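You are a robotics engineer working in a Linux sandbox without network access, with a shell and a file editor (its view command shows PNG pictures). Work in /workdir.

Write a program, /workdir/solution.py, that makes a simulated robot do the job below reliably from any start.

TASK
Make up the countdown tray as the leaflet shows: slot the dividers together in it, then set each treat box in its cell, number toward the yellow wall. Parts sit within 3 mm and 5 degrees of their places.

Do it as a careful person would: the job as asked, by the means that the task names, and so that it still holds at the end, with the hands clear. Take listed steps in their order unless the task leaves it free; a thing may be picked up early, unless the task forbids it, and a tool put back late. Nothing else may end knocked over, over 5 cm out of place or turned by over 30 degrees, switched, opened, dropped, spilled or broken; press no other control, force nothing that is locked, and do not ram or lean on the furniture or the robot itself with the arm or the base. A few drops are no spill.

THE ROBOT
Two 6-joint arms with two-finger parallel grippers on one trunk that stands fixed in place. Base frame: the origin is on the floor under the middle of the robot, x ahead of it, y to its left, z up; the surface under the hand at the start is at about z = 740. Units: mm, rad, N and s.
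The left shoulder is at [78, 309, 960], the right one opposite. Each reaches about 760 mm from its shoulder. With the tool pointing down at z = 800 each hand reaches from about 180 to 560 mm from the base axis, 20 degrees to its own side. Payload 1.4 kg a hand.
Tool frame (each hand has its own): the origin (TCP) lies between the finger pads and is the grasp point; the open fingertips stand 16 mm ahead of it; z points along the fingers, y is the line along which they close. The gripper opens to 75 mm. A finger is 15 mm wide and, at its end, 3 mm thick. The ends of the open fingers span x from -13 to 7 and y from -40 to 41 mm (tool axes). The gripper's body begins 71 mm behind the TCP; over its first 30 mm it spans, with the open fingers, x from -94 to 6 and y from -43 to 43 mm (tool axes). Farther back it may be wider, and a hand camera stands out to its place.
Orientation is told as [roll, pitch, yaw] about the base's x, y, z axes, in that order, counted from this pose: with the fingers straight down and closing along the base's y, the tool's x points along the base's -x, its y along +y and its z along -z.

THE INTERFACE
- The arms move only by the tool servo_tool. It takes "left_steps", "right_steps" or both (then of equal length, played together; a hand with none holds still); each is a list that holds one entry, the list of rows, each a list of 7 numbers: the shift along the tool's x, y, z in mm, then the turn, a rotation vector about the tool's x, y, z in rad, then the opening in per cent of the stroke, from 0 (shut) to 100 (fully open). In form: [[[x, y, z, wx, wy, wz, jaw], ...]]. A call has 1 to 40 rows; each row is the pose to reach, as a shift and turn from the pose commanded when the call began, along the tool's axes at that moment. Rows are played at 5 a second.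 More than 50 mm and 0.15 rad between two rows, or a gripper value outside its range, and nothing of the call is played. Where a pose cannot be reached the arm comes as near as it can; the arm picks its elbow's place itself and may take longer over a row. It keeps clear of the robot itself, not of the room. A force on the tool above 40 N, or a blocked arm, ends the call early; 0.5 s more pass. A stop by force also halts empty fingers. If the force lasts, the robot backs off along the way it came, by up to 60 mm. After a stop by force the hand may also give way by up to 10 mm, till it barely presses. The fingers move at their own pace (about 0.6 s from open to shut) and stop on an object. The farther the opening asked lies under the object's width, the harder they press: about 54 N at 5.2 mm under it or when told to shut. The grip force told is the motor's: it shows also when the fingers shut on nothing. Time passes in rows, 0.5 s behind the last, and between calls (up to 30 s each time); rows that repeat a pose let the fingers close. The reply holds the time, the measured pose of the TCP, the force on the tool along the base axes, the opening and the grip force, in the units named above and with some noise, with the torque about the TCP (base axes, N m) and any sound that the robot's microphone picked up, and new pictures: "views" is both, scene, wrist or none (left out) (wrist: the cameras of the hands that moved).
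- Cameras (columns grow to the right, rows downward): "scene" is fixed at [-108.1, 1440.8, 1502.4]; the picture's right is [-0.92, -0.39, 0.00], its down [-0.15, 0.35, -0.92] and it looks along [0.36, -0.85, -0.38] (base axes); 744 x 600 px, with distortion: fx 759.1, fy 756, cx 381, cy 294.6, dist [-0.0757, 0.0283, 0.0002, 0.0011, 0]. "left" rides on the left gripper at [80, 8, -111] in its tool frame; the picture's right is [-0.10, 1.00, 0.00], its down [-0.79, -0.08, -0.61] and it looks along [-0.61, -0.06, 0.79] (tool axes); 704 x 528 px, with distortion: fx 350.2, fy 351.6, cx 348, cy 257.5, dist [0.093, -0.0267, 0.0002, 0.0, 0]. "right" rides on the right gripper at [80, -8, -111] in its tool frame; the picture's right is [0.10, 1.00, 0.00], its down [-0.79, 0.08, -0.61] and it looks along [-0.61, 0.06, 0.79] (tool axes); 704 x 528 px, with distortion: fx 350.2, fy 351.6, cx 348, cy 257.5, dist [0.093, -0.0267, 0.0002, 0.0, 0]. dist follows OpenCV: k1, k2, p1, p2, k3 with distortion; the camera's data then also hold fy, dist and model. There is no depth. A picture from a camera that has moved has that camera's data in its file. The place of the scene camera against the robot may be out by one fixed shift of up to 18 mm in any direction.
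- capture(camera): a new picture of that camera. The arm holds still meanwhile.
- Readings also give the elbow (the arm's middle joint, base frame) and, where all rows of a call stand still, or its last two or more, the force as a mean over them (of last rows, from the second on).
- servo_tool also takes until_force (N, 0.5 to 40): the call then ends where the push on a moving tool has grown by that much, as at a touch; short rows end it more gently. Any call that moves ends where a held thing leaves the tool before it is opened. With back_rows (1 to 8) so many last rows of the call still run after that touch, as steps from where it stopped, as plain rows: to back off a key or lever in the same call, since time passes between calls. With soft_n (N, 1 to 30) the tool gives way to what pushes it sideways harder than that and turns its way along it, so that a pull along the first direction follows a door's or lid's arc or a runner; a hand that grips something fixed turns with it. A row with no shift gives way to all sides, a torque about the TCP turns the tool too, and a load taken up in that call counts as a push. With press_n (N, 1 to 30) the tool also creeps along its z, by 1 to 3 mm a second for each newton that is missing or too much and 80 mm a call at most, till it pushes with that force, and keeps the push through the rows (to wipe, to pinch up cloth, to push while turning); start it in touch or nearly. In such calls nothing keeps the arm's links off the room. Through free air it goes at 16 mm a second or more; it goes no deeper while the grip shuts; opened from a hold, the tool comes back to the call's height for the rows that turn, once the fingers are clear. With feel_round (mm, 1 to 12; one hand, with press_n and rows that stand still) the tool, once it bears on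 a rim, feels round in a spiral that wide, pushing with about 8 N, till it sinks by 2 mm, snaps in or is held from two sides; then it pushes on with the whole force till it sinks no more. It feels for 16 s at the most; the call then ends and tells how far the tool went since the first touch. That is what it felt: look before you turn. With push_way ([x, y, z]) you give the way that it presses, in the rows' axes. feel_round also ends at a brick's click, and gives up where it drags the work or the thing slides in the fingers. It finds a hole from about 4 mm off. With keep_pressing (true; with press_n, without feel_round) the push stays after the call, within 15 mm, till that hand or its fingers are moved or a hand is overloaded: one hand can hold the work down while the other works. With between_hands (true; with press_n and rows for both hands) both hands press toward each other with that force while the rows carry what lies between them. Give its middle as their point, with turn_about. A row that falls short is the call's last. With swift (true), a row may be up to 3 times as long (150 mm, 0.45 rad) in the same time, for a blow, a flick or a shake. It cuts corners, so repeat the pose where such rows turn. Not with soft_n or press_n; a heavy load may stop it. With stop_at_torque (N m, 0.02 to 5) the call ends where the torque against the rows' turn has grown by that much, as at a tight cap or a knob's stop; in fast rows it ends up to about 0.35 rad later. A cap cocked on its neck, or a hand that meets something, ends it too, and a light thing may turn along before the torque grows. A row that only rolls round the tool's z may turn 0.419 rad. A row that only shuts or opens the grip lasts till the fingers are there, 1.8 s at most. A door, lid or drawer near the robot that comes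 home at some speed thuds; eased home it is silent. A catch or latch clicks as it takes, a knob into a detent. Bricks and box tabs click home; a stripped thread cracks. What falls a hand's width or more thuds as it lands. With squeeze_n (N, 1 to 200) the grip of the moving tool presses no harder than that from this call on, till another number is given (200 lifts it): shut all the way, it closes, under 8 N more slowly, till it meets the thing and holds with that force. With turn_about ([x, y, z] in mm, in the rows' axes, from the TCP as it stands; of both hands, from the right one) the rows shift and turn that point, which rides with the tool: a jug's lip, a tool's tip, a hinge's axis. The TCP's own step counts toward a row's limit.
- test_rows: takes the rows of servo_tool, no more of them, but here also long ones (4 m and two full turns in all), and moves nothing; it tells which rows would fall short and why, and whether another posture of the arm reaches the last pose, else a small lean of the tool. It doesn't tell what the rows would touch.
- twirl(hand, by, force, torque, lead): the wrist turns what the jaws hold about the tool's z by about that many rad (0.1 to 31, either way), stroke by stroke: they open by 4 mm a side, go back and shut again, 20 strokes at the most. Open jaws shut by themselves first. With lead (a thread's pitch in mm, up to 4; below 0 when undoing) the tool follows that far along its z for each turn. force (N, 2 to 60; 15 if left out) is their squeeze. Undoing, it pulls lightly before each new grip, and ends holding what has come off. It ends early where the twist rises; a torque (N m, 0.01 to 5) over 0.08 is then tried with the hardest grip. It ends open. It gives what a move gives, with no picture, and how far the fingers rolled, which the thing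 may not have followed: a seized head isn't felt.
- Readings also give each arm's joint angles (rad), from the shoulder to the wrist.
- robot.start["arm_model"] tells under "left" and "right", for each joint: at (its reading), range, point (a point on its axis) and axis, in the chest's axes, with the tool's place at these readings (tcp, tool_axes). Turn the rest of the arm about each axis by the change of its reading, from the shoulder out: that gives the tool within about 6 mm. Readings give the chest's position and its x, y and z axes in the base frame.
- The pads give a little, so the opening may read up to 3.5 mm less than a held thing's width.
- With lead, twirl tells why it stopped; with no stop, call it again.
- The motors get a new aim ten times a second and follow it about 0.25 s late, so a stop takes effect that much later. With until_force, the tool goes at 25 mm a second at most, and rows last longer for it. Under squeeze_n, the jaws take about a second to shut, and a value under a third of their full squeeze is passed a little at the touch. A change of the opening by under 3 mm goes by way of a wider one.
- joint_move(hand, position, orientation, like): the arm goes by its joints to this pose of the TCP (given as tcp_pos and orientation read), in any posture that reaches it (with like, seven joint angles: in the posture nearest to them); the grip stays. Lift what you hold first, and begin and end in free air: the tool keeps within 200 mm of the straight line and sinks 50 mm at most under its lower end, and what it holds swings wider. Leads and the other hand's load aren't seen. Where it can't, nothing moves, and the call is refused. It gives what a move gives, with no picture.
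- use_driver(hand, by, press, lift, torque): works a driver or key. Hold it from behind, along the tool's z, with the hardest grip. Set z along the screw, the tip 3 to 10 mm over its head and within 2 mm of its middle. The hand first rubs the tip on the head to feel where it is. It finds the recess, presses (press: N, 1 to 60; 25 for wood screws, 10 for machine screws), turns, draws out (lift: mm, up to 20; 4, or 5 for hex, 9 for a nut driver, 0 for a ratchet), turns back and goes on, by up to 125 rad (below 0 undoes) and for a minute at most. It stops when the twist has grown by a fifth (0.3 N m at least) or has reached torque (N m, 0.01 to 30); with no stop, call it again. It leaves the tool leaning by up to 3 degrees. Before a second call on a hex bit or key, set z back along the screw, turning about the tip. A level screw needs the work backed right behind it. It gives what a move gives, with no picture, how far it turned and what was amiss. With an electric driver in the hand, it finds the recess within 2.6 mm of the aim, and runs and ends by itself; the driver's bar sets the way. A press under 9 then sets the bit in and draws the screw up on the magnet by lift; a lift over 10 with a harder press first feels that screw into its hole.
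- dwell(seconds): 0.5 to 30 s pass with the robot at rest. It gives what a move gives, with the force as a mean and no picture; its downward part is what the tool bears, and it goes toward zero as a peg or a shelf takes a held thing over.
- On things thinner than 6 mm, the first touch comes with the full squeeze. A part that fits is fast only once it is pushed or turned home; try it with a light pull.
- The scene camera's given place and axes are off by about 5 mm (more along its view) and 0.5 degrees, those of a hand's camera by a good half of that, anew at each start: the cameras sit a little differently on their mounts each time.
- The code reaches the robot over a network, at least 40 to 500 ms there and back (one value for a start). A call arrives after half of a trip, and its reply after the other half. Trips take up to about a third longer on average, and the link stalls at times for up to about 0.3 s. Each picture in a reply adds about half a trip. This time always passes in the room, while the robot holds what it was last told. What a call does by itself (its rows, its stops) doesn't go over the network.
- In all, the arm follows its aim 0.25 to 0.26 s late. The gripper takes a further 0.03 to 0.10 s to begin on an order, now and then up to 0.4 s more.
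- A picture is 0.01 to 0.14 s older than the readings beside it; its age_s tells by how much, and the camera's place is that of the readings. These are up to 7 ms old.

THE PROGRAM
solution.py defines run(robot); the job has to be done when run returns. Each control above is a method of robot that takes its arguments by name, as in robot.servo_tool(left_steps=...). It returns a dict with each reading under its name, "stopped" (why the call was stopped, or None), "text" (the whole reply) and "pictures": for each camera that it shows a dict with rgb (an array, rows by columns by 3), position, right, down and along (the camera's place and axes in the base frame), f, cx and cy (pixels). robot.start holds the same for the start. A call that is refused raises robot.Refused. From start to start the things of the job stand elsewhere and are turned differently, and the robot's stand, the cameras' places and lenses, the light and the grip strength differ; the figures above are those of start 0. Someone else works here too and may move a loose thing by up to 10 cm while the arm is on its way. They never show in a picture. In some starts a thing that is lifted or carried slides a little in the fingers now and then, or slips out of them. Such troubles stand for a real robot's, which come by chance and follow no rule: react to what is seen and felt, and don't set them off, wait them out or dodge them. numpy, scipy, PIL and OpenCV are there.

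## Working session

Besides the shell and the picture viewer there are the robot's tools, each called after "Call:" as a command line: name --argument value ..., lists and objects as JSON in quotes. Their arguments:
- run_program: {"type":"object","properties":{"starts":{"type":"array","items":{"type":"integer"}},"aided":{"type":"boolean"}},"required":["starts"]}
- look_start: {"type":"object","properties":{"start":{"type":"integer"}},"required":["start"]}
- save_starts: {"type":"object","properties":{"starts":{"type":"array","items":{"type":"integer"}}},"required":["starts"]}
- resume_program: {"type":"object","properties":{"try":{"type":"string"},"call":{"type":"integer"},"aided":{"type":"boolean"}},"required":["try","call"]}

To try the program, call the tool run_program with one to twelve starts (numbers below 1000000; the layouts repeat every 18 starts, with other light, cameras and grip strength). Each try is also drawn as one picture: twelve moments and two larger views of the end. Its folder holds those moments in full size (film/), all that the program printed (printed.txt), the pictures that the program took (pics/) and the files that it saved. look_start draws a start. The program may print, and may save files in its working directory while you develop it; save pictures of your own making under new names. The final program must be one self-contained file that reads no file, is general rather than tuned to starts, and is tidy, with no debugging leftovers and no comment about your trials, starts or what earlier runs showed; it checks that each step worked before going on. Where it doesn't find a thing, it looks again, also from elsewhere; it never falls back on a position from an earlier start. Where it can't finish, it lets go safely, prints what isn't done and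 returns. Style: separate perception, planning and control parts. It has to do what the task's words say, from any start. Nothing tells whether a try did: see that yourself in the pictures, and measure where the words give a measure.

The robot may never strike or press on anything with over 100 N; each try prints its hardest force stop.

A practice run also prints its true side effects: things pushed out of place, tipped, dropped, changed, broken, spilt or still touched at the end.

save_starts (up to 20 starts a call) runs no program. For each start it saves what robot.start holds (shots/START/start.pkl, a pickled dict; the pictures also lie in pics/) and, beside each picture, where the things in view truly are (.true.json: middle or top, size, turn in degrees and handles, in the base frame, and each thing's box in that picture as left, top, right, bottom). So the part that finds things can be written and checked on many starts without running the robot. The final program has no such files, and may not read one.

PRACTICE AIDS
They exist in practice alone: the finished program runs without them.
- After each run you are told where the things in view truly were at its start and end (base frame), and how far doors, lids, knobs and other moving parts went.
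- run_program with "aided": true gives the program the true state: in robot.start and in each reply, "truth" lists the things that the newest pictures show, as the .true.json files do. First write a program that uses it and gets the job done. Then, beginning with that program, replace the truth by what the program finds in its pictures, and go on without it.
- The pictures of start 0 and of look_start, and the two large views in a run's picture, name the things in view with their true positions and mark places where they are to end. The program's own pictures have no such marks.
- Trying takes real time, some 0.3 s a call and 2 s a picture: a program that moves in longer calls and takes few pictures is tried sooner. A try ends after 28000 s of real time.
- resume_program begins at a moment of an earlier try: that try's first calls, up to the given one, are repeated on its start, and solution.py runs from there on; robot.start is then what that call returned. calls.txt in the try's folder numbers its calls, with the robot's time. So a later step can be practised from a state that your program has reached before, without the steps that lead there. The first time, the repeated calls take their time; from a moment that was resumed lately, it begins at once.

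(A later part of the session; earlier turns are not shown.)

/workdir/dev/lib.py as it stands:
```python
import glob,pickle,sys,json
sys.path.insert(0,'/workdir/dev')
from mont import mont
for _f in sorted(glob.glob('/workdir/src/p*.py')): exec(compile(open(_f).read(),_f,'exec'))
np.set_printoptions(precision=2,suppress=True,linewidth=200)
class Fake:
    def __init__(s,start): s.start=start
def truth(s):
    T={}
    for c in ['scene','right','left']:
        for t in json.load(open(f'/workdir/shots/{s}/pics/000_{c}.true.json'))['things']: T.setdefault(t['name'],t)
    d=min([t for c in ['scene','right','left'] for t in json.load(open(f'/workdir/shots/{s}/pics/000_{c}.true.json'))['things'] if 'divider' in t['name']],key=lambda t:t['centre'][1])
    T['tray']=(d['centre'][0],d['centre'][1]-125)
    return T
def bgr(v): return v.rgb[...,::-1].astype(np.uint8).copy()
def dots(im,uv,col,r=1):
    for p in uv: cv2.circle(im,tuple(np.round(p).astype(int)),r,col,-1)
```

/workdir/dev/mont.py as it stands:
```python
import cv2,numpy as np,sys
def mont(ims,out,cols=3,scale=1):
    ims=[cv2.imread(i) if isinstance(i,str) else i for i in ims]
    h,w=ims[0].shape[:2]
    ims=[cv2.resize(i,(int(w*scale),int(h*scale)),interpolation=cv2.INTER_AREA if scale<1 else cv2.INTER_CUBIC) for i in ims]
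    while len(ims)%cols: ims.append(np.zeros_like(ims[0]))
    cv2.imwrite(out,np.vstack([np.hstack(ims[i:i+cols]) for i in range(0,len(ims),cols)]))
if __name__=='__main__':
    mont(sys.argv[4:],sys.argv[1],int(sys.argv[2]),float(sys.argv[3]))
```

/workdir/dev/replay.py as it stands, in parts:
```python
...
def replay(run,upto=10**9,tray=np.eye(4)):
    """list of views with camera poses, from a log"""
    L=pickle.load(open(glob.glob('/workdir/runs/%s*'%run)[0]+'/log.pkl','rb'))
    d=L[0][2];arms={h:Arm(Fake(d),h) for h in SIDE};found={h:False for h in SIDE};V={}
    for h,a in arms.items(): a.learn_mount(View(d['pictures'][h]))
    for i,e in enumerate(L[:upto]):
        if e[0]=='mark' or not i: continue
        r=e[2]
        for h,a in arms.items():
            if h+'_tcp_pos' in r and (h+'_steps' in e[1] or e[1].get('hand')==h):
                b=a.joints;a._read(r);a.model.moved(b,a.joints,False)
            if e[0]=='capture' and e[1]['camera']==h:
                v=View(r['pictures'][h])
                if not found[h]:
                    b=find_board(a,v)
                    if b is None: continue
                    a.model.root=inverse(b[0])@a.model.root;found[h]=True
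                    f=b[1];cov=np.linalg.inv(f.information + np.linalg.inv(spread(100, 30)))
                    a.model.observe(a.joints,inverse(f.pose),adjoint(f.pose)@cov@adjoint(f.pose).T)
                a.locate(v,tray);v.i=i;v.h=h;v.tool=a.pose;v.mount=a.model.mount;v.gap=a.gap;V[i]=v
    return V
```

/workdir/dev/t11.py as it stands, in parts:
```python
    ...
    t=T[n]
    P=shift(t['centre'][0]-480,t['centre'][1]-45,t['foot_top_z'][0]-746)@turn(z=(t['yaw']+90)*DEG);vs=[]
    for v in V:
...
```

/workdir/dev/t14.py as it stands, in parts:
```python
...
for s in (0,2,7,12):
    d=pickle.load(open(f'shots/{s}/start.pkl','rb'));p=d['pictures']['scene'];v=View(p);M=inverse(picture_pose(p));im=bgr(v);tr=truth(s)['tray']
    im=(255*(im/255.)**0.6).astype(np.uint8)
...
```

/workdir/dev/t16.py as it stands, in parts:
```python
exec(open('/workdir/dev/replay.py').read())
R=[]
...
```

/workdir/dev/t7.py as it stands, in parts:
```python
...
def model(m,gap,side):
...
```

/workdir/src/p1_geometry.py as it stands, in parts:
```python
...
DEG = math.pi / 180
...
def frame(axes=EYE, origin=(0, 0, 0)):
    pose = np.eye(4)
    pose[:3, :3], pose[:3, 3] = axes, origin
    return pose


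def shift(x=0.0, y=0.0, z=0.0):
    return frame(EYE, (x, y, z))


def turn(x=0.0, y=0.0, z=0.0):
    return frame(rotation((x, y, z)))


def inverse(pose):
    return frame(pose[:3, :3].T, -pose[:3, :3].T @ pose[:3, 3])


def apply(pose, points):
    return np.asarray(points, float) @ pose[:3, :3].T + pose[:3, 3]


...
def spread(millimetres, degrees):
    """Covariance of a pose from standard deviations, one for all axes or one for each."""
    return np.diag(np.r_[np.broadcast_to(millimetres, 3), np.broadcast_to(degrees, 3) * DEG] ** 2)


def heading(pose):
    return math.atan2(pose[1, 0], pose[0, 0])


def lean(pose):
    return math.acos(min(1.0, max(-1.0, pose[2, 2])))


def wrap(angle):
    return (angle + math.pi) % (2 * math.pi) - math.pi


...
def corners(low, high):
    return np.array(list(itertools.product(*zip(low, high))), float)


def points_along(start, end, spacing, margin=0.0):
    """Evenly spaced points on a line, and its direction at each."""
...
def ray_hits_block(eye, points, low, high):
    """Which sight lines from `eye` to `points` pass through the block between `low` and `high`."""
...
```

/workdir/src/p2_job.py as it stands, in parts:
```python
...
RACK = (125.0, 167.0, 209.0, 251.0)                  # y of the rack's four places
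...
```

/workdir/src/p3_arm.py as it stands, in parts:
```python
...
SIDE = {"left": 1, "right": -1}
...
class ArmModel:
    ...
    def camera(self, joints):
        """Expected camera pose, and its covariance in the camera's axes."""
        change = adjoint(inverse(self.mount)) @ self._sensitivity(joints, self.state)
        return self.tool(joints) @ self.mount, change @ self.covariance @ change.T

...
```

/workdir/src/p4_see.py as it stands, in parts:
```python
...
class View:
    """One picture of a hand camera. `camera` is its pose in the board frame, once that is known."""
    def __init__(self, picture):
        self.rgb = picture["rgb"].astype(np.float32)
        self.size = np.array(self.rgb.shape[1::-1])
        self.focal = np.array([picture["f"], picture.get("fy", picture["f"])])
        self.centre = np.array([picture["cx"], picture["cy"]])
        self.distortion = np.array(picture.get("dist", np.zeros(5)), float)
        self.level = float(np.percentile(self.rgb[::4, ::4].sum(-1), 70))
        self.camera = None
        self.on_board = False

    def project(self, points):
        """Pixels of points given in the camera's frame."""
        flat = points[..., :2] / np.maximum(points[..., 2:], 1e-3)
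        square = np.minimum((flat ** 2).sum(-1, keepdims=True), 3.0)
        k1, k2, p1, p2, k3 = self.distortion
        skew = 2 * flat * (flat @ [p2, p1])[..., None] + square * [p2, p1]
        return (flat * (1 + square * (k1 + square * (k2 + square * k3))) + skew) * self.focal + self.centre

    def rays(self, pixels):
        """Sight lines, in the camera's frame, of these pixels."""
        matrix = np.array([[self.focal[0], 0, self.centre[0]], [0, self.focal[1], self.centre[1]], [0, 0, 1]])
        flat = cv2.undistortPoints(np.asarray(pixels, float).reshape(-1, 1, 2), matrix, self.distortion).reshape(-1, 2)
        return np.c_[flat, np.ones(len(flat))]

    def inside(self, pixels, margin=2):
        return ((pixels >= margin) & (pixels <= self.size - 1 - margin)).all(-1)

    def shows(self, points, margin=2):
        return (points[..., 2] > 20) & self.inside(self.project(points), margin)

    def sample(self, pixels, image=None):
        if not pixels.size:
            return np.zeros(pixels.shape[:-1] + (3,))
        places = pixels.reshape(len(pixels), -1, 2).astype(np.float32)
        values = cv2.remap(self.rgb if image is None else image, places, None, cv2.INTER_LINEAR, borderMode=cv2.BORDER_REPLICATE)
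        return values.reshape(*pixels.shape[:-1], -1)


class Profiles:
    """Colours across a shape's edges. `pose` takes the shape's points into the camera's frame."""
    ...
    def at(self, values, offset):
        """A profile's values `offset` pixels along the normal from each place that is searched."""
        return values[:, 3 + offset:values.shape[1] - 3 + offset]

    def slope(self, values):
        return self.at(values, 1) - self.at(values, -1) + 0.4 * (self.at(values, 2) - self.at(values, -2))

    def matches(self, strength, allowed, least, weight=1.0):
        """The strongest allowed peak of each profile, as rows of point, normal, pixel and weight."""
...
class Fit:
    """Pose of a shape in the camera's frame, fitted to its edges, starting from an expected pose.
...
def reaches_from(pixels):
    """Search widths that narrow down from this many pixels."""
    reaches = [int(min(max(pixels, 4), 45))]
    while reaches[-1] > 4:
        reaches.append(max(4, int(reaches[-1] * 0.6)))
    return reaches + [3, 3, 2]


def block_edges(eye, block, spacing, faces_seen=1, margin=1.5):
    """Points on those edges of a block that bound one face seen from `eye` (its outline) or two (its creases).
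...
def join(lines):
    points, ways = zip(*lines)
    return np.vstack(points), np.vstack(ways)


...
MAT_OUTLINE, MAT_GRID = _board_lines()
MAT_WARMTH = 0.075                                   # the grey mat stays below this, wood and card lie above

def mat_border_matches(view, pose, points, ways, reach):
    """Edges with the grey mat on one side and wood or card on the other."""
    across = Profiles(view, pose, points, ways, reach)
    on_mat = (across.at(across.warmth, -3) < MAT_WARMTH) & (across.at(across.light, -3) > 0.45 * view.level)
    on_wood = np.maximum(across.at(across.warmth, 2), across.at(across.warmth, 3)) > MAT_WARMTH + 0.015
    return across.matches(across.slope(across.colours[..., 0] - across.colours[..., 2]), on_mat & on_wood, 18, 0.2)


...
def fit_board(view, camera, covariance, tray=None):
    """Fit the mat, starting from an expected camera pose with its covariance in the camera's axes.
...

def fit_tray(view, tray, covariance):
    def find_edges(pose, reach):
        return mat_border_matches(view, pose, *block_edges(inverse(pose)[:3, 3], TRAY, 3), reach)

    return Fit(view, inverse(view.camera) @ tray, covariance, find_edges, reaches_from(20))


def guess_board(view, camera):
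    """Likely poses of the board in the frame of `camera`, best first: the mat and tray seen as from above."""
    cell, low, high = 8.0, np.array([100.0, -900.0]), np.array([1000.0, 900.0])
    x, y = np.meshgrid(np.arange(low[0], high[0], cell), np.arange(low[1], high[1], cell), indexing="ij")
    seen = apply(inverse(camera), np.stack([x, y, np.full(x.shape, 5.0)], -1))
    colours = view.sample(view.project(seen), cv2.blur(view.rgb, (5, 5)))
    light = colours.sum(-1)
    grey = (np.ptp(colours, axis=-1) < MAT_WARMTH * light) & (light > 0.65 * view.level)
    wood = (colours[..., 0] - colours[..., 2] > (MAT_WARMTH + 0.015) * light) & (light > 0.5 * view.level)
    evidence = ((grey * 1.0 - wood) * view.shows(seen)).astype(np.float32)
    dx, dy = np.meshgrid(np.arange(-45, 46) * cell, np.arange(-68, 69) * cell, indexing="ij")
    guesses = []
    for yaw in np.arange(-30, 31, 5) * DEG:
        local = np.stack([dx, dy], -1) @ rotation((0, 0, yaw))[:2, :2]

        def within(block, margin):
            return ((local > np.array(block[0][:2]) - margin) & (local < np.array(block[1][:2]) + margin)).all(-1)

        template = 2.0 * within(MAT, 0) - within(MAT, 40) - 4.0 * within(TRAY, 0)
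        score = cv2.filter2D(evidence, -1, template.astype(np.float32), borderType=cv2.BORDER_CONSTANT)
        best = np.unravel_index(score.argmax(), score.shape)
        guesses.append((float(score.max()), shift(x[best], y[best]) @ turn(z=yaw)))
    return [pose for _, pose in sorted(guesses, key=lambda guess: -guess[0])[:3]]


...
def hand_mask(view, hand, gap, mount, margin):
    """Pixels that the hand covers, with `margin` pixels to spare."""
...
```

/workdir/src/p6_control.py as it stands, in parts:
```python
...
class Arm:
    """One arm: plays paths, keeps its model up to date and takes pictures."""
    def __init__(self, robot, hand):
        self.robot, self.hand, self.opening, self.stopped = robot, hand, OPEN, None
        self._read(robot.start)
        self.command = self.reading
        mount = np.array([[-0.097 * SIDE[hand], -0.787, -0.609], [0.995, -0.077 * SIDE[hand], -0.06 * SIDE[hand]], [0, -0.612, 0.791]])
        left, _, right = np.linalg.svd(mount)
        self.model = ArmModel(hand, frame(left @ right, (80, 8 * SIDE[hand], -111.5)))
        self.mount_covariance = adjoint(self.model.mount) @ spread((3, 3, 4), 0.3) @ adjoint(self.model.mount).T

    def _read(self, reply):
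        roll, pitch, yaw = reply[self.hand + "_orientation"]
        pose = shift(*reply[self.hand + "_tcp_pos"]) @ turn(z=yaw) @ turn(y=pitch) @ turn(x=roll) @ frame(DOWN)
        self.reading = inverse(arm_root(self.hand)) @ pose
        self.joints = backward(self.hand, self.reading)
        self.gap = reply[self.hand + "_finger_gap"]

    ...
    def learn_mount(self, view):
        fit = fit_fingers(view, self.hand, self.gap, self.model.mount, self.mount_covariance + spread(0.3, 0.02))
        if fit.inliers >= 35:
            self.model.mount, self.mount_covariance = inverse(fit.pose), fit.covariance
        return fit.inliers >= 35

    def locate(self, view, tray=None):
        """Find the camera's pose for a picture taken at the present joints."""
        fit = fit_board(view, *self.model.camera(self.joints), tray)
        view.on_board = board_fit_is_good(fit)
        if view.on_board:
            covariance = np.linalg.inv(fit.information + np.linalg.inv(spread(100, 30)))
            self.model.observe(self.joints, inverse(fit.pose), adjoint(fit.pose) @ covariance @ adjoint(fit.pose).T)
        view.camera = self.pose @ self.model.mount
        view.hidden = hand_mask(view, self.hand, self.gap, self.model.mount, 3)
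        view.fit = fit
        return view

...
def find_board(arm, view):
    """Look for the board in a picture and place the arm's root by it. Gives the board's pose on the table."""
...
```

```bash
cd /workdir; cat > dev/mkviews.py <<'E'
exec(open('/workdir/dev/replay.py').read())
out=[]
def boxes(s):
    T=truth(s);tr=T['tray'];B={}
    for n,t in T.items():
        if 'treat' in n: B[n.split()[0]]=(shift(t['centre'][0]-tr[0],t['centre'][1]-tr[1],t['foot_top_z'][0]-746)@turn(z=(t['yaw']+90)*DEG),t['tilt'])
    return B
def pack(v,s,tag): 
    out.append(dict(pic=dict(rgb=v.rgb.astype(np.uint8),f=v.focal[0],fy=v.focal[1],cx=v.centre[0],cy=v.centre[1],dist=v.distortion),camera=v.camera,h=v.h,mount=v.mount,gap=v.gap,s=s,tag=tag,boxes=boxes(s)))
for run,s,upto in (('003',15,24),('004',12,212),('005',2,22),('006',15,132)):
    for i,v in replay(run,upto).items():
        if v.on_board and not(run=='004' and 40<i<170): pack(v,s,f'{run}/{i}')
for s in range(18):
    d=pickle.load(open(f'shots/{s}/start.pkl','rb'));T=truth(s)
    for h in SIDE:
        a=Arm(Fake(d),h);v=View(d['pictures'][h]);a.learn_mount(v);b=find_board(a,v)
        if b is None or np.abs(b[0][:2,3]-T['tray']).max()>50: continue
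        v.camera=inverse(b[1].pose);v.h=h;v.mount=a.model.mount;v.gap=75;pack(v,s,f'shot{s}{h}')
pickle.dump(out,open('dev/views.pkl','wb'));print(len(out),[o['tag'] for o in out if 'shot' in o['tag']])
E
python dev/mkviews.py
cat >> dev/lib.py <<'E'
def load_views():
    V=[]
    for o in pickle.load(open('/workdir/dev/views.pkl','rb')):
        v=View(o['pic']);v.__dict__.update({k:x for k,x in o.items() if k!='pic'});v.hidden=hand_mask(v,v.h,v.gap,v.mount,3);V.append(v)
    return V
E
cat > dev/t18.py <<'E'
exec(open('/workdir/dev/lib.py').read())
V=load_views();S={};M=[]
for v in V:
    w=inverse(v.camera);eye=v.camera[:3,3]
    def col(P,mx=1e9):
        P=apply(w,P);P=P[v.shows(P,3)]
        if len(P)<3: return
        px=v.project(P);px=px[v.hidden[px[:,1].round().astype(int),px[:,0].round().astype(int)]==0]
        return v.sample(px) if len(px)>=3 else None
    c=col(MAT_GRID[0][::3]+[5,5,0])
    if c is None: continue
    c=c[(np.ptp(c,axis=1)<0.09*c.sum(1))&(c.sum(1)>0.5*v.level)];mat=np.median(c,0);M.append(np.r_[mat,v.level])
    if 'shot' in v.tag: print(v.tag,mat,v.level)
    def add(k,c):
        if c is not None: S.setdefault(k,[]).append(np.median(c,0)/mat)
    g=np.linspace(-15,15,4)
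    for n,(P,t) in v.boxes.items():
        if t or np.linalg.norm(P[:3,3]-eye)>620: continue
        e=apply(inverse(P),eye)
        add((n,'top'),col(apply(P,[(x,y,42.5) for x in (-15,-5,5) for y in (-17,17)])))
        add(('knob','top'),col(apply(P,[(11.5+x,y,57.5) for x in (-2,2) for y in (-2,2)])))
        for ax in (0,1):
            if abs(e[ax])>90:
                p=np.array([(np.sign(e[ax])*23.5,y,z) for y in g for z in (15,25,35)]);add((n,'side'),col(apply(P,p if ax==0 else p[:,[1,0,2]])))
    add(('table','top'),col(np.array([(-150,y,-6) for y in range(-300,300,20)])))
    if not v.tag.startswith('006') or int(v.tag[4:])<34:
        add(('floor','top'),col(np.array([(x,y,4) for x in (-20,0,20) for y in (-20,0,20)])))
        for k,y in enumerate(RACK):
            if abs(eye[1]-y)>70 and abs(eye[1]-y)<300: add((['dblack','dpurple'][k%2],'side'),col(np.array([(x,y+1.5*np.sign(eye[1]-y),20) for x in (-70,-45,-10,0,10,45,70)])))
            if np.linalg.norm(eye-(0,y,28))<230: add((['dblack','dpurple'][k%2],'top'),col(np.array([(x,y,28) for x in (-70,-60,-45,-10,0,10,45,70)])))
for k in sorted(S):
    a=np.array(S[k]);l=a.mean(1);c=a/a.sum(1,keepdims=True)
    print(k[0].ljust(8),k[1].ljust(5),'%3d'%len(a),'light',np.percentile(l,(5,50,95)),'r',np.percentile(c[:,0],(5,50,95)).round(3)*100,'g',np.percentile(c[:,1],(5,50,95))*100,'b',np.percentile(c[:,2],(5,50,95))*100)
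E
python dev/t18.py
```

```text
111 ['shot0left', 'shot1right', 'shot2right', 'shot3right', 'shot4right', 'shot10right', 'shot12right', 'shot13left', 'shot13right', 'shot14right']
shot0left [158.75 156.23 152.4 ] 495.0
shot1right [187.17 181.   165.11] 543.0
shot2right [203.17 198.98 194.73] 610.0
shot3right [210.31 214.25 211.62] 629.0
shot4right [219.88 226.2  233.94] 672.0
shot10right [183.02 179.68 167.62] 547.0
shot12right [203.55 200.37 182.92] 588.0
shot13left [150.92 143.4  133.53] 484.0
shot13right [204.1  195.53 183.56] 586.0
shot14right [183.5  183.1  178.79] 553.0
black    side   56 light [0.17 0.21 0.28] r [35.4 36.6 37.5] g [30.9  31.48 32.08] b [30.06 31.96 32.87]
black    top    30 light [0.3  0.33 0.39] r [35.1 35.9 36.4] g [31.1  31.58 32.19] b [32.09 32.54 33.12]
dblack   side   50 light [0.11 0.14 0.24] r [35.5 37.1 39.7] g [30.37 31.3  32.17] b [28.88 32.16 33.17]
dblack   top    16 light [0.33 0.4  0.46] r [34.8 35.2 35.4] g [31.52 31.84 32.08] b [32.63 33.1  33.32]
dpurple  side   39 light [0.26 0.3  0.55] r [34.7 35.4 35.9] g [20.28 21.3  22.15] b [42.54 43.46 44.3 ]
dpurple  top     9 light [0.76 0.81 0.84] r [34.5 34.6 34.7] g [21.55 21.8  22.15] b [43.24 43.55 43.82]
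floor    top    67 light [0.91 1.02 1.1 ] r [40.6 42.3 42.9] g [33.75 33.86 34.31] b [23.13 23.87 25.17]
green    side   90 light [0.41 0.48 0.62] r [35.2 35.7 36.5] g [44.94 45.99 46.59] b [17.13 18.33 19.32]
green    top    47 light [0.76 0.82 0.86] r [35.6 35.9 36.2] g [44.08 45.16 45.67] b [18.45 18.94 20.1 ]
knob     top   195 light [1.01 1.13 1.26] r [36.5 39.4 41. ] g [33.37 34.02 35.03] b [25.05 26.57 29.07]
orange   side   31 light [0.52 0.59 0.64] r [56.8 58.3 59.5] g [29.02 29.56 30.03] b [11.26 12.01 13.36]
orange   top    21 light [0.77 0.85 0.97] r [47.5 53.2 56.4] g [30.35 31.07 33.22] b [12.88 15.44 21.22]
pink     side   56 light [0.72 0.79 0.98] r [40.1 41.3 43.7] g [28.24 28.49 29.04] b [27.68 30.21 31.09]
pink     top    26 light [1.01 1.25 1.35] r [36.  38.6 40.1] g [28.9  29.63 31.19] b [30.79 31.57 33.28]
purple   side   15 light [0.39 0.47 0.55] r [34.6 36.5 38.1] g [20.67 21.1  22.1 ] b [40.47 42.35 44.38]
purple   top     8 light [0.64 0.74 0.75] r [34.9 35.2 35.4] g [21.14 21.61 22.45] b [42.34 43.24 43.7 ]
red      side   39 light [0.32 0.45 0.53] r [59.6 61.6 64.5] g [18.8  19.7  21.13] b [16.85 18.53 19.56]
red      top    22 light [0.59 0.65 0.72] r [55.5 59.4 61.4] g [19.91 20.91 22.66] b [18.77 19.8  21.83]
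table    top    66 light [0.9  1.   1.12] r [40.1 42.  42.6] g [33.49 33.77 34.26] b [23.48 24.27 26.27]
teal     side  110 light [0.32 0.42 0.53] r [19.3 19.9 21.5] g [39.03 39.79 40.45] b [39.06 40.11 40.79]
teal     top    65 light [0.66 0.73 0.82] r [19.7 20.3 34.9] g [35.57 39.47 39.78] b [29.62 40.28 40.69]
white    side    6 light [0.92 1.02 1.29] r [35.4 36.1 36.5] g [32.83 33.13 33.25] b [30.38 30.81 31.44]
white    top     3 light [1.6  1.6  1.62] r [33.3 33.3 33.4] g [33.02 33.02 33.27] b [33.45 33.54 33.7 ]
yellow   side   10 light [0.71 0.74 0.95] r [45.6 47.1 47.3] g [37.98 38.26 38.6 ] b [14.5  14.64 16.22]
yellow   top     3 light [1.12 1.18 1.22] r [38.6 40.4 42.7] g [37.51 38.88 39.36] b [17.99 20.75 23.91]
```

```bash
cd /workdir; cat > src/p2_job.py <<'E'
# ======================================================================================
# The job: shapes and colours of the things, and the leaflet's steps
# ======================================================================================

MAT_HEIGHT = 746.0                                   # of the mat's top, in the robot's base frame
TABLE = -6.0
MAT = ((-115.0, -450.0, TABLE), (185.0, 350.0, 0.0))
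GRID_PITCH = 10.0
RACK = {"black": (125.0, 209.0), "purple": (167.0, 251.0)}         # y of the rack's places

# Each thing's own frame has its origin in the middle of its underside; a box's number lies toward -x.
TRAY = ((-84.5, -84.5, 0.0), (84.5, 84.5, 32.0))
LINER = ((-78.0, -78.0, 4.0), (78.0, 78.0, 31.0))                  # the room inside the tray
TRAY_FLOOR = 4.0
CELL_PITCH = 53.0
DIVIDER = ((-80.5, -1.5, 0.0), (80.5, 1.5, 28.0))
BOX = ((-23.5, -23.5, 0.0), (23.5, 23.5, 42.5))
KNOB_X, KNOB_RADIUS, KNOB_TOP = 11.5, 7.0, 57.5


def cell(row, column):
    return shift(row * CELL_PITCH, column * CELL_PITCH, TRAY_FLOOR)


DIVIDER_STEPS = [("black", cell(0.5, 0) @ turn(z=90 * DEG)), ("black", cell(-0.5, 0) @ turn(z=90 * DEG)),
                 ("purple", cell(0, -0.5)), ("purple", cell(0, 0.5))]
BOX_STEPS = {"green": cell(1, -1), "white": cell(1, 0), "orange": cell(1, 1),
             "red": cell(0, -1), "yellow": cell(0, 0), "purple": cell(0, 1),
             "black": cell(-1, -1), "pink": cell(-1, 0), "teal": cell(-1, 1)}

# Shares of red and green in per cent, and the range of lightness, all counted from the grey of the mat.
COLOURS = [("black", 36.3, 31.5, 0.08, 0.45), ("purple", 35.4, 21.4, 0.2, 0.9), ("green", 35.8, 45.6, 0.25, 1.0),
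           ("orange", 57.0, 30.0, 0.35, 1.1), ("pink", 41.0, 28.6, 0.45, 1.5), ("red", 61.0, 20.0, 0.25, 0.85),
           ("teal", 20.0, 39.7, 0.25, 0.95), ("white", 35.8, 33.1, 0.8, 1.5), ("white", 34.0, 33.2, 1.35, 2.0),
           ("yellow", 46.5, 38.4, 0.5, 1.5), ("wood", 41.8, 33.9, 0.5, 1.5), ("wood", 46.0, 33.0, 0.25, 0.8),
           ("grey", 33.3, 33.3, 0.4, 1.15)]


E
python - <<'E'
s=open('/workdir/src/p4_see.py').read()
s=s.replace('''        self.camera = None
        self.on_board = False
''','''        self.hidden = np.zeros(self.rgb.shape[:2], np.uint8)       # pixels that the hand covers
        self.camera = self.palette = None
        self.on_board = False
''')
s=s.replace('''        return ((pixels >= margin) & (pixels <= self.size - 1 - margin)).all(-1)
''','''        """Which pixels lie in the picture and beside the hand."""
        nearest = np.clip(np.round(pixels), 0, self.size - 1).astype(int)
        return ((pixels >= margin) & (pixels <= self.size - 1 - margin)).all(-1) & (self.hidden[nearest[..., 1], nearest[..., 0]] == 0)
''')
s=s.replace('''def mat_border_matches(view, pose, points, ways, reach):
    """Edges with the grey mat on one side and wood or card on the other."""
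    across = Profiles(view, pose, points, ways, reach)
''','''def mat_border_matches(view, pose, points, ways, reach):
    """Edges with the grey mat on one side and wood or card on the other."""
    across = Profiles(view, pose, points, ways, reach)
''')
a=s.index('def fit_tray');b=s.index('def guess_board')
s=s[:a]+s[b:]
open('/workdir/src/p4_see.py','w').write(s)
s=open('/workdir/src/p6_control.py').read()
s=s.replace('''        fit = fit_board(view, *self.model.camera(self.joints), tray)
''','''        view.hidden = hand_mask(view, self.hand, self.gap, self.model.mount, 3)
        fit = fit_board(view, *self.model.camera(self.joints), tray)
''').replace('''        view.hidden = hand_mask(view, self.hand, self.gap, self.model.mount, 3)
        view.fit = fit
''','''        grey = mat_grey(view)
        self.cast = self.cast if grey is None else grey / grey.sum()
        view.palette = Palette(0.97 * view.level * self.cast if grey is None else grey)
        view.fit = fit
''').replace('''        self._read(robot.start)
''','''        self.cast = np.full(3, 1 / 3)
        self._read(robot.start)
''')
open('/workdir/src/p6_control.py','w').write(s)
E
cat > src/p4_things.py <<'E'
# ---- Colours ------------------------------------------------------------------------------

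def mat_grey(view):
    """The mat's colour in this picture, if enough of it shows."""
    seen = apply(inverse(view.camera), MAT_GRID[0][::2] + (GRID_PITCH / 2, GRID_PITCH / 2, 0))
    colours = view.sample(view.project(seen[view.shows(seen)]))
    colours = colours[(np.ptp(colours, axis=1) < 1.2 * MAT_WARMTH * colours.sum(1)) & (colours.sum(1) > 0.6 * view.level)]
    return np.median(colours, axis=0) if len(colours) >= 30 and view.on_board else None


class Palette:
    """How the things' colours look in a picture in which the mat has the colour `grey`."""

    def __init__(self, grey):
        self.grey = grey
        names, shades = [], []
        for name, red, green, darkest, lightest in COLOURS:
            for light in np.exp(np.arange(math.log(darkest), math.log(lightest) + 0.06, 0.12)):
                names.append(name)
                shades.append(np.minimum(0.03 * light * np.array([red, green, 100 - red - green]) * grey, 255))
        self.names, self.shades = np.array(names), self._features(np.array(shades))

    def _features(self, colours):
        balanced = colours / self.grey + 0.02
        light = balanced.sum(-1, keepdims=True)
        return np.concatenate([100 * balanced / light - 33.3, 8 * np.log(light / 3)], -1).astype(np.float32)

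    def _distances(self, colours, shades):
        features = self._features(colours)
        return (features ** 2).sum(-1, keepdims=True) - 2 * features @ shades.T + (shades ** 2).sum(-1)

    def name(self, colours):
        return self.names[self._distances(colours, self.shades).argmin(-1)]

    def fits(self, colours, name):
        """Which colours are that one, or hardly to be told from it."""
        distances = np.sqrt(np.maximum(self._distances(colours, self.shades), 0))
        return distances[..., self.names == name].min(-1) < distances.min(-1) + 1.0


def outline_matches(view, pose, points, ways, reach, colour, weight=0.5):
    """Edges that have this colour on their inner side."""
    across = Profiles(view, pose, points, ways, reach)
    own = view.palette.fits(across.colours, colour)
    brightness = across.colours @ (0.3, 0.59, 0.11)
    tint = sum(across.slope(across.colours[..., channel] - brightness) ** 2 for channel in (0, 2))
    strength = np.sqrt(across.slope(brightness) ** 2 + 0.3 * tint)
    strength *= np.where(across.at(own, -2) & across.at(own, -3), 0.3, 1.0)
    return across.matches(strength, across.at(own, 2) | across.at(own, 3), 0.025 * view.level, weight)


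def crease_matches(view, pose, points, ways, reach, colour, weight=0.5):
    """Steps in brightness that have this colour on both sides."""
    across = Profiles(view, pose, points, ways, reach)
    own = view.palette.fits(across.colours, colour)
    return across.matches(np.abs(across.slope(across.light)), across.at(own, 3) & across.at(own, -3), 0.05 * view.level, weight)


def share_in_colour(view, pose, points, colour):
    """How many of these points of a thing show, and which share of those has the colour."""
    seen = apply(pose, points)
    own = view.palette.fits(view.sample(view.project(seen[view.shows(seen)])), colour)
    return len(own), float(own.mean()) if len(own) else 0.0


def pixels_for(view, pose, covariance, size):
    """How far off in the picture the edges of a thing of this size may lie."""
    deviations = np.sqrt(np.diag(covariance))
    return 2.5 * view.focal[0] * (deviations[:3].max() + size * deviations[3:].max()) / np.linalg.norm(pose[:3, 3])


# ---- The tray and the dividers -------------------------------------------------------------

def fit_tray(view, tray, covariance, dividers=()):
    """Fit the tray, together with the dividers that sit in it, given as colour and place."""
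    def find_edges(pose, reach):
        eye = inverse(pose)[:3, 3]
        points, ways = block_edges(eye, TRAY, 3)
        crisp = (points[:, 0] > TRAY[0][0]) | (points[:, 2] > 0)     # the foot of the yellow wall is blurred
        found = [mat_border_matches(view, pose, points[crisp], ways[crisp], reach)]
        if reach <= 4:
            points, ways = join([block_edges(eye, TRAY, 3, faces_seen=2), far_rims(eye)])
            for colour in ("wood", "yellow"):
                found.append(crease_matches(view, pose, points, ways, reach, colour, 0.3))
            for colour, place in dividers:
                points, ways = block_edges(apply(inverse(place), eye), DIVIDER, 4)
                top = (points[:, 2] == DIVIDER[1][2]) & (np.abs(points[:, 0]) < 75)
                found.append(outline_matches(view, pose, apply(place, points[top]), ways[top] @ place[:3, :3].T, reach, colour, 0.03))
        return np.vstack(found)

    expected = inverse(view.camera) @ tray
    return Fit(view, expected, covariance, find_edges, reaches_from(max(12, pixels_for(view, expected, covariance, 100))))


def far_rims(eye):
    """Upper edges of those inner walls of the tray that face the eye."""
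    (_, _, _), (half, _, top) = LINER
    lines = [(np.zeros((0, 3)), np.zeros((0, 3)))]
    for quarter in range(4):
        wall = turn(z=quarter * 90 * DEG)
        if apply(inverse(wall), eye)[0] < half - 40:
            lines.append(points_along(apply(wall, (half, -half, top)), apply(wall, (half, half, top)), 3, 3))
    return join(lines)


def fit_divider(view, expected, covariance, colour):
    """Fit a divider; `expected` is its pose in the camera's frame."""
    def find_edges(pose, reach):
        eye = inverse(pose)[:3, 3]
        points, ways = join([block_edges(eye, DIVIDER, 2.5), end_edges(eye)])
        points_clear = np.abs(np.abs(points[:, 0]) - CELL_PITCH / 2) > 4
        found = [outline_matches(view, pose, points[points_clear], ways[points_clear], reach, colour)]
        if reach <= 4:
            found.append(crease_matches(view, pose, *block_edges(eye, DIVIDER, 2.5, faces_seen=2), reach, colour, 0.3))
        return np.vstack(found)

    return Fit(view, expected, covariance, find_edges, reaches_from(pixels_for(view, expected, covariance, 40)))


def end_edges(eye):
    """More points on the short edges of a divider's outline."""
    points, ways = block_edges(eye, DIVIDER, 0.4, margin=0.9)
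    short = ways[:, 1] != 0
    return points[short], ways[short]


# ---- The treat boxes ---------------------------------------------------------------------------

def knob_side(eye, heights):
    """Points on that side of the knob which faces the eye."""
    angles = math.atan2(eye[1], eye[0] - KNOB_X) + np.array([-0.6, -0.3, 0, 0.3, 0.6])
    return np.array([(KNOB_X + KNOB_RADIUS * math.cos(angle), KNOB_RADIUS * math.sin(angle), z) for angle in angles for z in heights])


def box_faces(eye):
    """Points on the plain parts of the faces that the eye sees."""
    lid = [(x, y, BOX[1][2]) for x in (-18, -9, 0) for y in (-19, -14, 14, 19)]
    side = np.array([(BOX[1][0], y, z) for y in (-18, -6, 6, 18) for z in (8, 22, 36)])
    turns = [turn(z=quarter * 90 * DEG) for quarter in range(4)]
    return np.vstack([lid] + [apply(way, side) for way in turns if apply(inverse(way), eye)[0] > BOX[1][0] + 0.15 * eye[2]])


def fit_box(view, expected, covariance, colour, start=None):
    """Fit a box; `expected` is its pose in the camera's frame."""
    knob = ((KNOB_X - 8, -8, BOX[1][2] + 0.5), (KNOB_X + 8, 8, KNOB_TOP + 1))

    def find_edges(pose, reach):
        eye = inverse(pose)[:3, 3]
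        found = []
        for faces_seen, matcher in ((1, outline_matches), (2, crease_matches))[:1 if reach > 10 else 2]:
            points, ways = block_edges(eye, BOX, 2.5, faces_seen, 2.5)
            free = ~ray_hits_block(eye, points, *knob)
            found.append(matcher(view, pose, points[free], ways[free], reach, colour))
        return np.vstack(found)

    fit = Fit(view, expected, covariance, find_edges, reaches_from(pixels_for(view, expected, covariance, 30)), start)
    eye = inverse(fit.pose)[:3, 3]
    outline = apply(fit.pose, block_edges(eye, BOX, 2.5, 1, 2.5)[0])
    fit.shown = float(view.shows(outline, 4).mean())
    fit.support = fit.inliers / max(fit.shown * len(outline), 20)
    fit.colour = share_in_colour(view, fit.pose, box_faces(eye), colour)[1]
    fit.knob = knob_evidence(view, fit.pose)
    return fit


def knob_evidence(view, pose):
    """Share of wood where the knob would be seen against the lid; None if that place is hidden."""
    eye = inverse(pose)[:3, 3]
    points = np.vstack([knob_side(eye, (BOX[1][2] + 3, BOX[1][2] + 6)), [(KNOB_X + x, y, BOX[1][2]) for x in (-2, 2) for y in (-2, 2)]])
    count, share = share_in_colour(view, pose, points, "wood")
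    return share if count >= 7 else None


def resting(x, y, yaw):
    """Pose of a box that stands at this place, and its covariance: on the mat's edge it leans."""
    pose = shift(x, y) @ turn(z=yaw)
    feet = apply(pose, corners(*BOX))[:, :2]
    on_mat = ((feet > np.array(MAT[0][:2]) + 3) & (feet < np.array(MAT[1][:2]) - 3)).all(1)
    near_mat = ((feet > np.array(MAT[0][:2]) - 8) & (feet < np.array(MAT[1][:2]) + 8)).all(1)
    if on_mat.all() or not near_mat.any():
        return shift(z=0 if on_mat.all() else TABLE) @ pose, spread((4, 4, 1), (0.5, 0.5, 6))
    return shift(z=TABLE / 2) @ pose, spread((4, 4, 2), (6, 6, 6))


def refit_box(view, pose, colour):
    """Fit a standing box from about this pose in the board frame, and see which way its knob lies."""
    start = inverse(view.camera) @ pose
    for _ in range(2):
        expected, covariance = resting(*pose[:2, 3], heading(pose))
        fit = fit_box(view, inverse(view.camera) @ expected, covariance, colour, start)
        start, pose = fit.pose, view.camera @ fit.pose
    turns = [turn(z=quarter * 90 * DEG) for quarter in range(4)]
    evidence = [knob_evidence(view, fit.pose @ way) for way in turns]
    best = max(range(4), key=lambda quarter: evidence[quarter] or 0)
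    fit.pose, fit.knob, fit.place = fit.pose @ turns[best], evidence[best], pose @ turns[best]
    return fit


def box_fit_is_good(fit):
    return fit.shown > 0.45 and fit.support > 0.6 and fit.colour > 0.7 and (fit.knob or 0) > 0.6


def ground_point(view, pixel, height):
    """Where a pixel's sight line comes down to this height; None if it does not, within reach."""
    ray = view.camera[:3, :3] @ view.rays(pixel)[0]
    length = (height - view.camera[2, 3]) / min(ray[2], -1e-6)
    return view.camera[:3, 3] + length * ray if 0 < length < 900 else None


def patches(view, colour):
    """The picture's patches of a colour: their pixels, in half the picture's resolution."""
    if view.labels is None:
        view.labels = view.palette.name(cv2.resize(view.rgb, None, fx=0.5, fy=0.5, interpolation=cv2.INTER_AREA))
        view.labels[view.hidden[::2, ::2] > 0] = ""
    mask = cv2.morphologyEx((view.labels == colour).astype(np.uint8), cv2.MORPH_OPEN, np.ones((3, 3), np.uint8))
    count, numbers, sizes, _ = cv2.connectedComponentsWithStats(mask, connectivity=4)
    return [np.argwhere(numbers == number)[:, ::-1] for number in range(1, count) if sizes[number, cv2.CC_STAT_AREA] >= 25]


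def guess_box(view, colour, patch):
    """The place of an upright box whose outline covers a patch best, or None."""
    centre = ground_point(view, 2 * patch.mean(0) + 0.5, 20)
    if centre is None:
        return None
    own = np.pad((view.labels == colour) * 1.5 - 0.5 * (view.labels != "") - 0.5 * np.isin(view.labels, ("grey", "wood")), 150).astype(np.float32)
    best = (0, None)
    for yaw in np.arange(0, 90, 10) * DEG:
        pose = resting(*centre[:2], yaw)[0]
        outline = view.project(apply(inverse(view.camera) @ pose, corners(*BOX))) / 2 + 150
        low, size = outline.min(0).astype(int), np.ptp(outline, axis=0).astype(int) + 2
        hull = cv2.convexHull(np.round(outline - low).astype(np.int32))
        shape, slack = cv2.fillConvexPoly(np.zeros(size[::-1], np.float32), hull, 1), size.max() // 2
        window = own[max(low[1] - slack, 0):low[1] + size[1] + slack, max(low[0] - slack, 0):low[0] + size[0] + slack]
        if not 0.12 < len(patch) / shape.sum() < 2.5 or window.shape != tuple(size[::-1] + 2 * slack):
            return None
        _, score, _, place = cv2.minMaxLoc(cv2.matchTemplate(window, shape, cv2.TM_CCORR) / shape.sum())
        moved = ground_point(view, 2 * (patch.mean(0) + place - slack) + 0.5, 20)
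        if score > best[0] and moved is not None:
            best = (score, resting(*moved[:2], yaw)[0])
    return best[1]


def find_box(view, colour):
    """The best fit of an upright box of this colour anywhere in the picture, or None."""
    guesses = [guess_box(view, colour, patch) for patch in patches(view, colour)]
    fits = [refit_box(view, guess, colour) for guess in guesses if guess is not None]
    return max(filter(box_fit_is_good, fits), key=lambda fit: fit.support, default=None)


E
sed -i 's/self.camera = self.palette = None/self.camera = self.palette = self.labels = None/' src/p4_see.py
sed -i 's/v.hidden=hand_mask(v,v.h,v.gap,v.mount,3);V.append(v)/v.hidden=hand_mask(v,v.h,v.gap,v.mount,3);v.on_board=True;v.palette=Palette(mat_grey(v));V.append(v)/' dev/lib.py
cat > dev/t19.py <<'E'
exec(open('/workdir/dev/lib.py').read())
import time
V=load_views();st={};t0=time.time();bad=[]
for v in V[::int(sys.argv[1])]:
    for n in BOX_STEPS:
        f=find_box(v,n)
        if n not in v.boxes: continue
        P,tilt=v.boxes[n];c=apply(inverse(v.camera)@P,corners(*BOX));d=np.linalg.norm(P[:3,3]-v.camera[:3,3]);vis=v.shows(c).mean()
        if f is None:
            if vis==1 and d<650: print('MISS',v.tag,n,round(d),tilt);bad.append((v,n))
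            continue
        e=(f.place-P)[:3,3];ey=wrap(heading(f.place)-heading(P))/DEG
        if np.linalg.norm(e[:2])>8 or abs(ey)>8: print('WRONG',v.tag,n,round(d),e,round(ey),tilt,'shown %.2f sup %.2f col %.2f knob %.2f'%(f.shown,f.support,f.colour,f.knob));bad.append((v,n))
        elif not tilt: st.setdefault(n,[]).append(np.r_[d,e,ey,f.support])
        else: st.setdefault('tilted',[]).append(np.r_[d,e*0,lean(f.place)/DEG-tilt,f.support])
for n,a in st.items(): a=np.array(a);print(n,len(a),a.mean(0),a.std(0))
print(time.time()-t0)
ims=[]
for v,n in bad[:24]:
    c=v.project(apply(inverse(v.camera)@v.boxes[n][0],(0,0,25)));ims.append(cv2.warpAffine(bgr(v),np.array([[2.,0,120-2*c[0]],[0,2,120-2*c[1]]]),(240,240)))
if ims: mont(ims,'pics/a.png',6,1)
E
python dev/t19.py 1
```

```text
MISS 003/6 pink 393 0
WRONG 003/10 orange 515 [ 5.26 -9.07 -3.14] 0 0 shown 0.63 sup 1.05 col 0.88 knob 0.86
WRONG 003/10 teal 340 [ 2.63 -4.24 -2.38] 90 0 shown 0.86 sup 1.12 col 0.86 knob 1.00
WRONG 003/20 green 535 [-0.16 -4.19 -1.04] -90 0 shown 1.00 sup 1.16 col 0.86 knob 1.00
WRONG 003/20 teal 474 [ 1.01 -5.67 -1.65] 90 0 shown 1.00 sup 1.15 col 0.83 knob 0.79
MISS 003/22 yellow 446 0
MISS 004/3 green 464 0
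WRONG 004/3 orange 700 [  7.07 -14.15  -3.39] -90 0 shown 1.00 sup 0.99 col 0.89 knob 0.86
WRONG 004/3 red 510 [ 2.56  1.6  -0.37] -9 0 shown 0.62 sup 0.60 col 0.88 knob 0.62
MISS 004/3 teal 406 0
WRONG 004/9 orange 726 [ 6.69 -4.24 -2.47] 15 0 shown 0.61 sup 0.63 col 0.76 knob 1.00
WRONG 004/9 purple 568 [-0.45  1.24 -0.43] -91 0 shown 0.69 sup 1.05 col 0.87 knob 1.00
WRONG 004/11 purple 709 [-0.62 -2.06 -0.47] -100 0 shown 0.86 sup 0.79 col 0.83 knob 1.00
MISS 004/11 teal 540 0
WRONG 004/13 white 471 [ 113.61 -235.87   -0.03] -129 7 shown 0.54 sup 0.69 col 1.00 knob 1.00
WRONG 004/15 orange 639 [ 3.48 -8.68 -3.96] 0 0 shown 0.57 sup 1.11 col 0.93 knob 1.00
MISS 004/19 white 650 7
MISS 004/19 yellow 395 9
WRONG 004/21 green 454 [ 9.18 -5.72 -4.36] 0 0 shown 0.91 sup 0.92 col 0.83 knob 0.93
WRONG 004/23 orange 743 [  1.66 -12.57  -4.53] -2 0 shown 0.82 sup 1.05 col 1.00 knob 1.00
MISS 004/23 teal 472 0
MISS 004/26 green 485 0
WRONG 004/26 yellow 416 [6.55 5.87 0.5 ] -180 9 shown 1.00 sup 1.26 col 0.97 knob 1.00
MISS 004/26 pink 505 0
MISS 004/30 teal 356 0
WRONG 004/36 orange 800 [ 2.39 -9.13 -2.26] 0 0 shown 1.00 sup 0.89 col 0.78 knob 1.00
WRONG 004/36 purple 645 [0.77 1.88 0.32] -101 0 shown 1.00 sup 0.79 col 0.78 knob 0.86
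MISS 004/36 teal 506 0
MISS 004/173 yellow 469 9
MISS 004/177 white 588 7
WRONG 004/179 orange 541 [ 4.21 -6.91 -3.92] 180 0 shown 0.55 sup 1.44 col 0.93 knob 0.71
MISS 004/183 white 632 7
WRONG 004/183 yellow 428 [3.58 8.6  3.2 ] -180 9 shown 1.00 sup 0.74 col 0.71 knob 1.00
WRONG 004/185 yellow 473 [4.56 5.   3.17] -92 9 shown 0.60 sup 0.79 col 0.73 knob 0.79
MISS 004/187 yellow 450 9
MISS 004/189 white 644 7
WRONG 004/191 green 472 [ 7.95 -1.34 -3.48] 1 0 shown 1.00 sup 0.79 col 0.75 knob 1.00
WRONG 004/191 orange 625 [ 5.05 -6.87 -3.27] -89 0 shown 1.00 sup 1.07 col 0.92 knob 1.00
WRONG 004/193 yellow 455 [5.51 8.16 2.62] 177 9 shown 0.74 sup 0.81 col 0.75 knob 1.00
WRONG 004/195 yellow 484 [2.52 6.11 3.03] 92 9 shown 0.57 sup 0.74 col 1.00 knob 1.00
WRONG 004/197 yellow 514 [2.78 9.32 3.38] -91 9 shown 0.52 sup 0.84 col 0.83 knob 1.00
WRONG 004/199 green 473 [15.7  -0.79 -4.86] -1 0 shown 1.00 sup 0.67 col 0.75 knob 1.00
WRONG 004/199 orange 582 [ 7.61 -8.38 -4.05] -90 0 shown 1.00 sup 1.10 col 0.92 knob 1.00
MISS 004/199 black 446 0
WRONG 004/201 yellow 495 [5.24 3.41 2.55] 179 9 shown 1.00 sup 0.87 col 0.83 knob 1.00
WRONG 004/205 yellow 501 [5.73 4.88 1.9 ] -180 9 shown 0.99 sup 1.01 col 1.00 knob 1.00
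MISS 004/207 white 632 7
WRONG 005/3 red 848 [ 0.73 -1.65 -0.24] -99 0 shown 0.64 sup 0.77 col 0.91 knob 0.62
MISS 005/3 yellow 456 9
WRONG 005/3 purple 997 [ 4.07 -6.52 -3.4 ] 76 0 shown 1.00 sup 0.76 col 0.75 knob 1.00
MISS 005/5 yellow 458 9
WRONG 005/5 purple 996 [ 3.45 -5.42 -3.39] 77 0 shown 1.00 sup 0.79 col 0.75 knob 1.00
WRONG 005/7 purple 938 [ 4.7  -7.01 -3.48] 80 0 shown 1.00 sup 0.72 col 0.75 knob 1.00
MISS 005/7 pink 552 9
WRONG 005/8 yellow 775 [4.13 7.29 0.49] -177 9 shown 0.55 sup 0.77 col 0.88 knob 0.93
MISS 005/10 teal 527 0
WRONG 005/12 pink 813 [-0.25 -5.23  2.97] -90 9 shown 1.00 sup 1.01 col 1.00 knob 0.79
MISS 005/21 red 489 0
MISS 005/21 teal 347 0
WRONG 006/2 teal 454 [ 1.21  0.5  -0.98] -90 0 shown 1.00 sup 1.28 col 0.94 knob 0.71
WRONG 006/9 orange 721 [ 5.08 -7.25 -3.77] 0 0 shown 1.00 sup 1.17 col 0.89 knob 1.00
WRONG 006/9 teal 566 [ 0.75 -0.89 -1.03] 89 0 shown 1.00 sup 1.20 col 0.92 knob 0.86
MISS 006/13 white 454 8
WRONG 006/13 yellow 561 [ 0.71 -0.16 -0.1 ] -90 0 shown 0.55 sup 1.08 col 0.96 knob 1.00
WRONG 006/13 teal 693 [ 0.99 -0.51 -1.05] 89 0 shown 1.00 sup 1.05 col 0.86 knob 0.64
WRONG 006/16 orange 673 [  7.01 -10.1   -2.95] 0 0 shown 0.98 sup 1.14 col 0.89 knob 0.93
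WRONG 006/20 white 165 [ 5.33 -2.89  1.04] -90 8 shown 1.00 sup 1.17 col 0.92 knob 1.00
MISS 006/57 pink 355 0
MISS 006/59 pink 355 0
WRONG 006/61 pink 361 [18.57 -7.12 -3.29] -97 0 shown 1.00 sup 0.65 col 0.89 knob 1.00
MISS 006/63 orange 567 0
WRONG 006/67 orange 557 [  9.87 -31.76  -4.94] -165 0 shown 1.00 sup 0.61 col 0.75 knob 1.00
WRONG 006/67 teal 380 [ 0.79 -6.97 -1.64] 90 0 shown 0.79 sup 1.16 col 0.93 knob 0.69
MISS 006/72 orange 555 0
WRONG 006/74 orange 552 [  6.84 -32.05  -4.83] 177 0 shown 1.00 sup 0.85 col 0.72 knob 1.00
WRONG 006/77 orange 566 [ 10.67 -32.54  -4.73] -164 0 shown 1.00 sup 0.63 col 0.78 knob 0.93
WRONG 006/105 yellow 294 [ 1.5   3.28 -0.68] -178 0 shown 0.69 sup 0.78 col 0.92 knob 0.93
WRONG 006/105 pink 403 [ 4.58 -3.27 -2.54] -90 0 shown 1.00 sup 1.01 col 1.00 knob 1.00
MISS 006/109 pink 375 0
MISS 006/111 pink 375 0
MISS 006/113 pink 381 0
MISS shot1right green 498 0
WRONG shot3right green 528 [ 0.98  0.23 -0.6 ] -179 0 shown 1.00 sup 1.20 col 1.00 knob 1.00
WRONG shot3right orange 525 [ 0.71  0.41 -0.79] -180 0 shown 1.00 sup 0.90 col 0.89 knob 1.00
MISS shot3right purple 388 0
WRONG shot3right black 565 [ 8.29  1.73 -4.35] 0 0 shown 1.00 sup 0.89 col 1.00 knob 1.00
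WRONG shot4right green 549 [ 5.08  0.36 -3.1 ] -180 0 shown 1.00 sup 1.12 col 1.00 knob 1.00
WRONG shot4right purple 536 [ 5.84 -3.95 -5.17] 180 0 shown 1.00 sup 1.20 col 1.00 knob 0.93
WRONG shot4right pink 770 [ 5.51  6.75 -3.79] 90 0 shown 1.00 sup 1.19 col 0.97 knob 1.00
WRONG shot10right green 544 [ 6.    1.66 -4.18] -90 0 shown 1.00 sup 1.18 col 0.92 knob 1.00
MISS shot10right purple 395 0
MISS shot12right green 551 0
WRONG shot12right orange 541 [ 6.87 -4.52 -4.75] 0 0 shown 0.72 sup 1.34 col 0.94 knob 1.00
MISS shot13right orange 516 0
teal 38 [349.24   1.01  -0.33  -1.    -0.3    0.98] [80.39  0.75  1.36  0.51  0.45  0.15]
orange 9 [538.53   2.78  -0.33  -1.64   0.48   0.95] [57.95  1.99  1.8   1.51  0.94  0.13]
tilted 17 [350.16   0.     0.     0.    -0.46   1.2 ] [152.85   0.     0.     0.     1.61   0.15]
pink 16 [438.95   2.83   1.18  -2.42   0.24   1.02] [131.33   2.32   3.43   0.98   1.51   0.13]
green 31 [449.37   2.63  -0.23  -2.01   0.09   1.06] [96.13  2.27  2.14  1.39  0.97  0.12]
red 21 [534.46   0.65  -1.04  -0.79  -0.73   0.94] [136.05   0.95   1.35   0.68   1.51   0.12]
black 22 [443.22   1.42  -0.45  -1.18   0.34   0.89] [97.09  1.63  1.24  1.18  1.21  0.18]
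white 3 [467.2    0.05   0.44  -0.52   0.84   0.82] [57.35  0.18  0.24  0.18  0.64  0.01]
purple 3 [567.1    5.07  -1.68  -2.51   0.38   0.98] [51.16  1.99  1.24  1.27  0.44  0.05]
yellow 1 [454.5    0.36  -0.12  -0.58  -0.14   0.96] [0. 0. 0. 0. 0. 0.]
42.28978395462036
```

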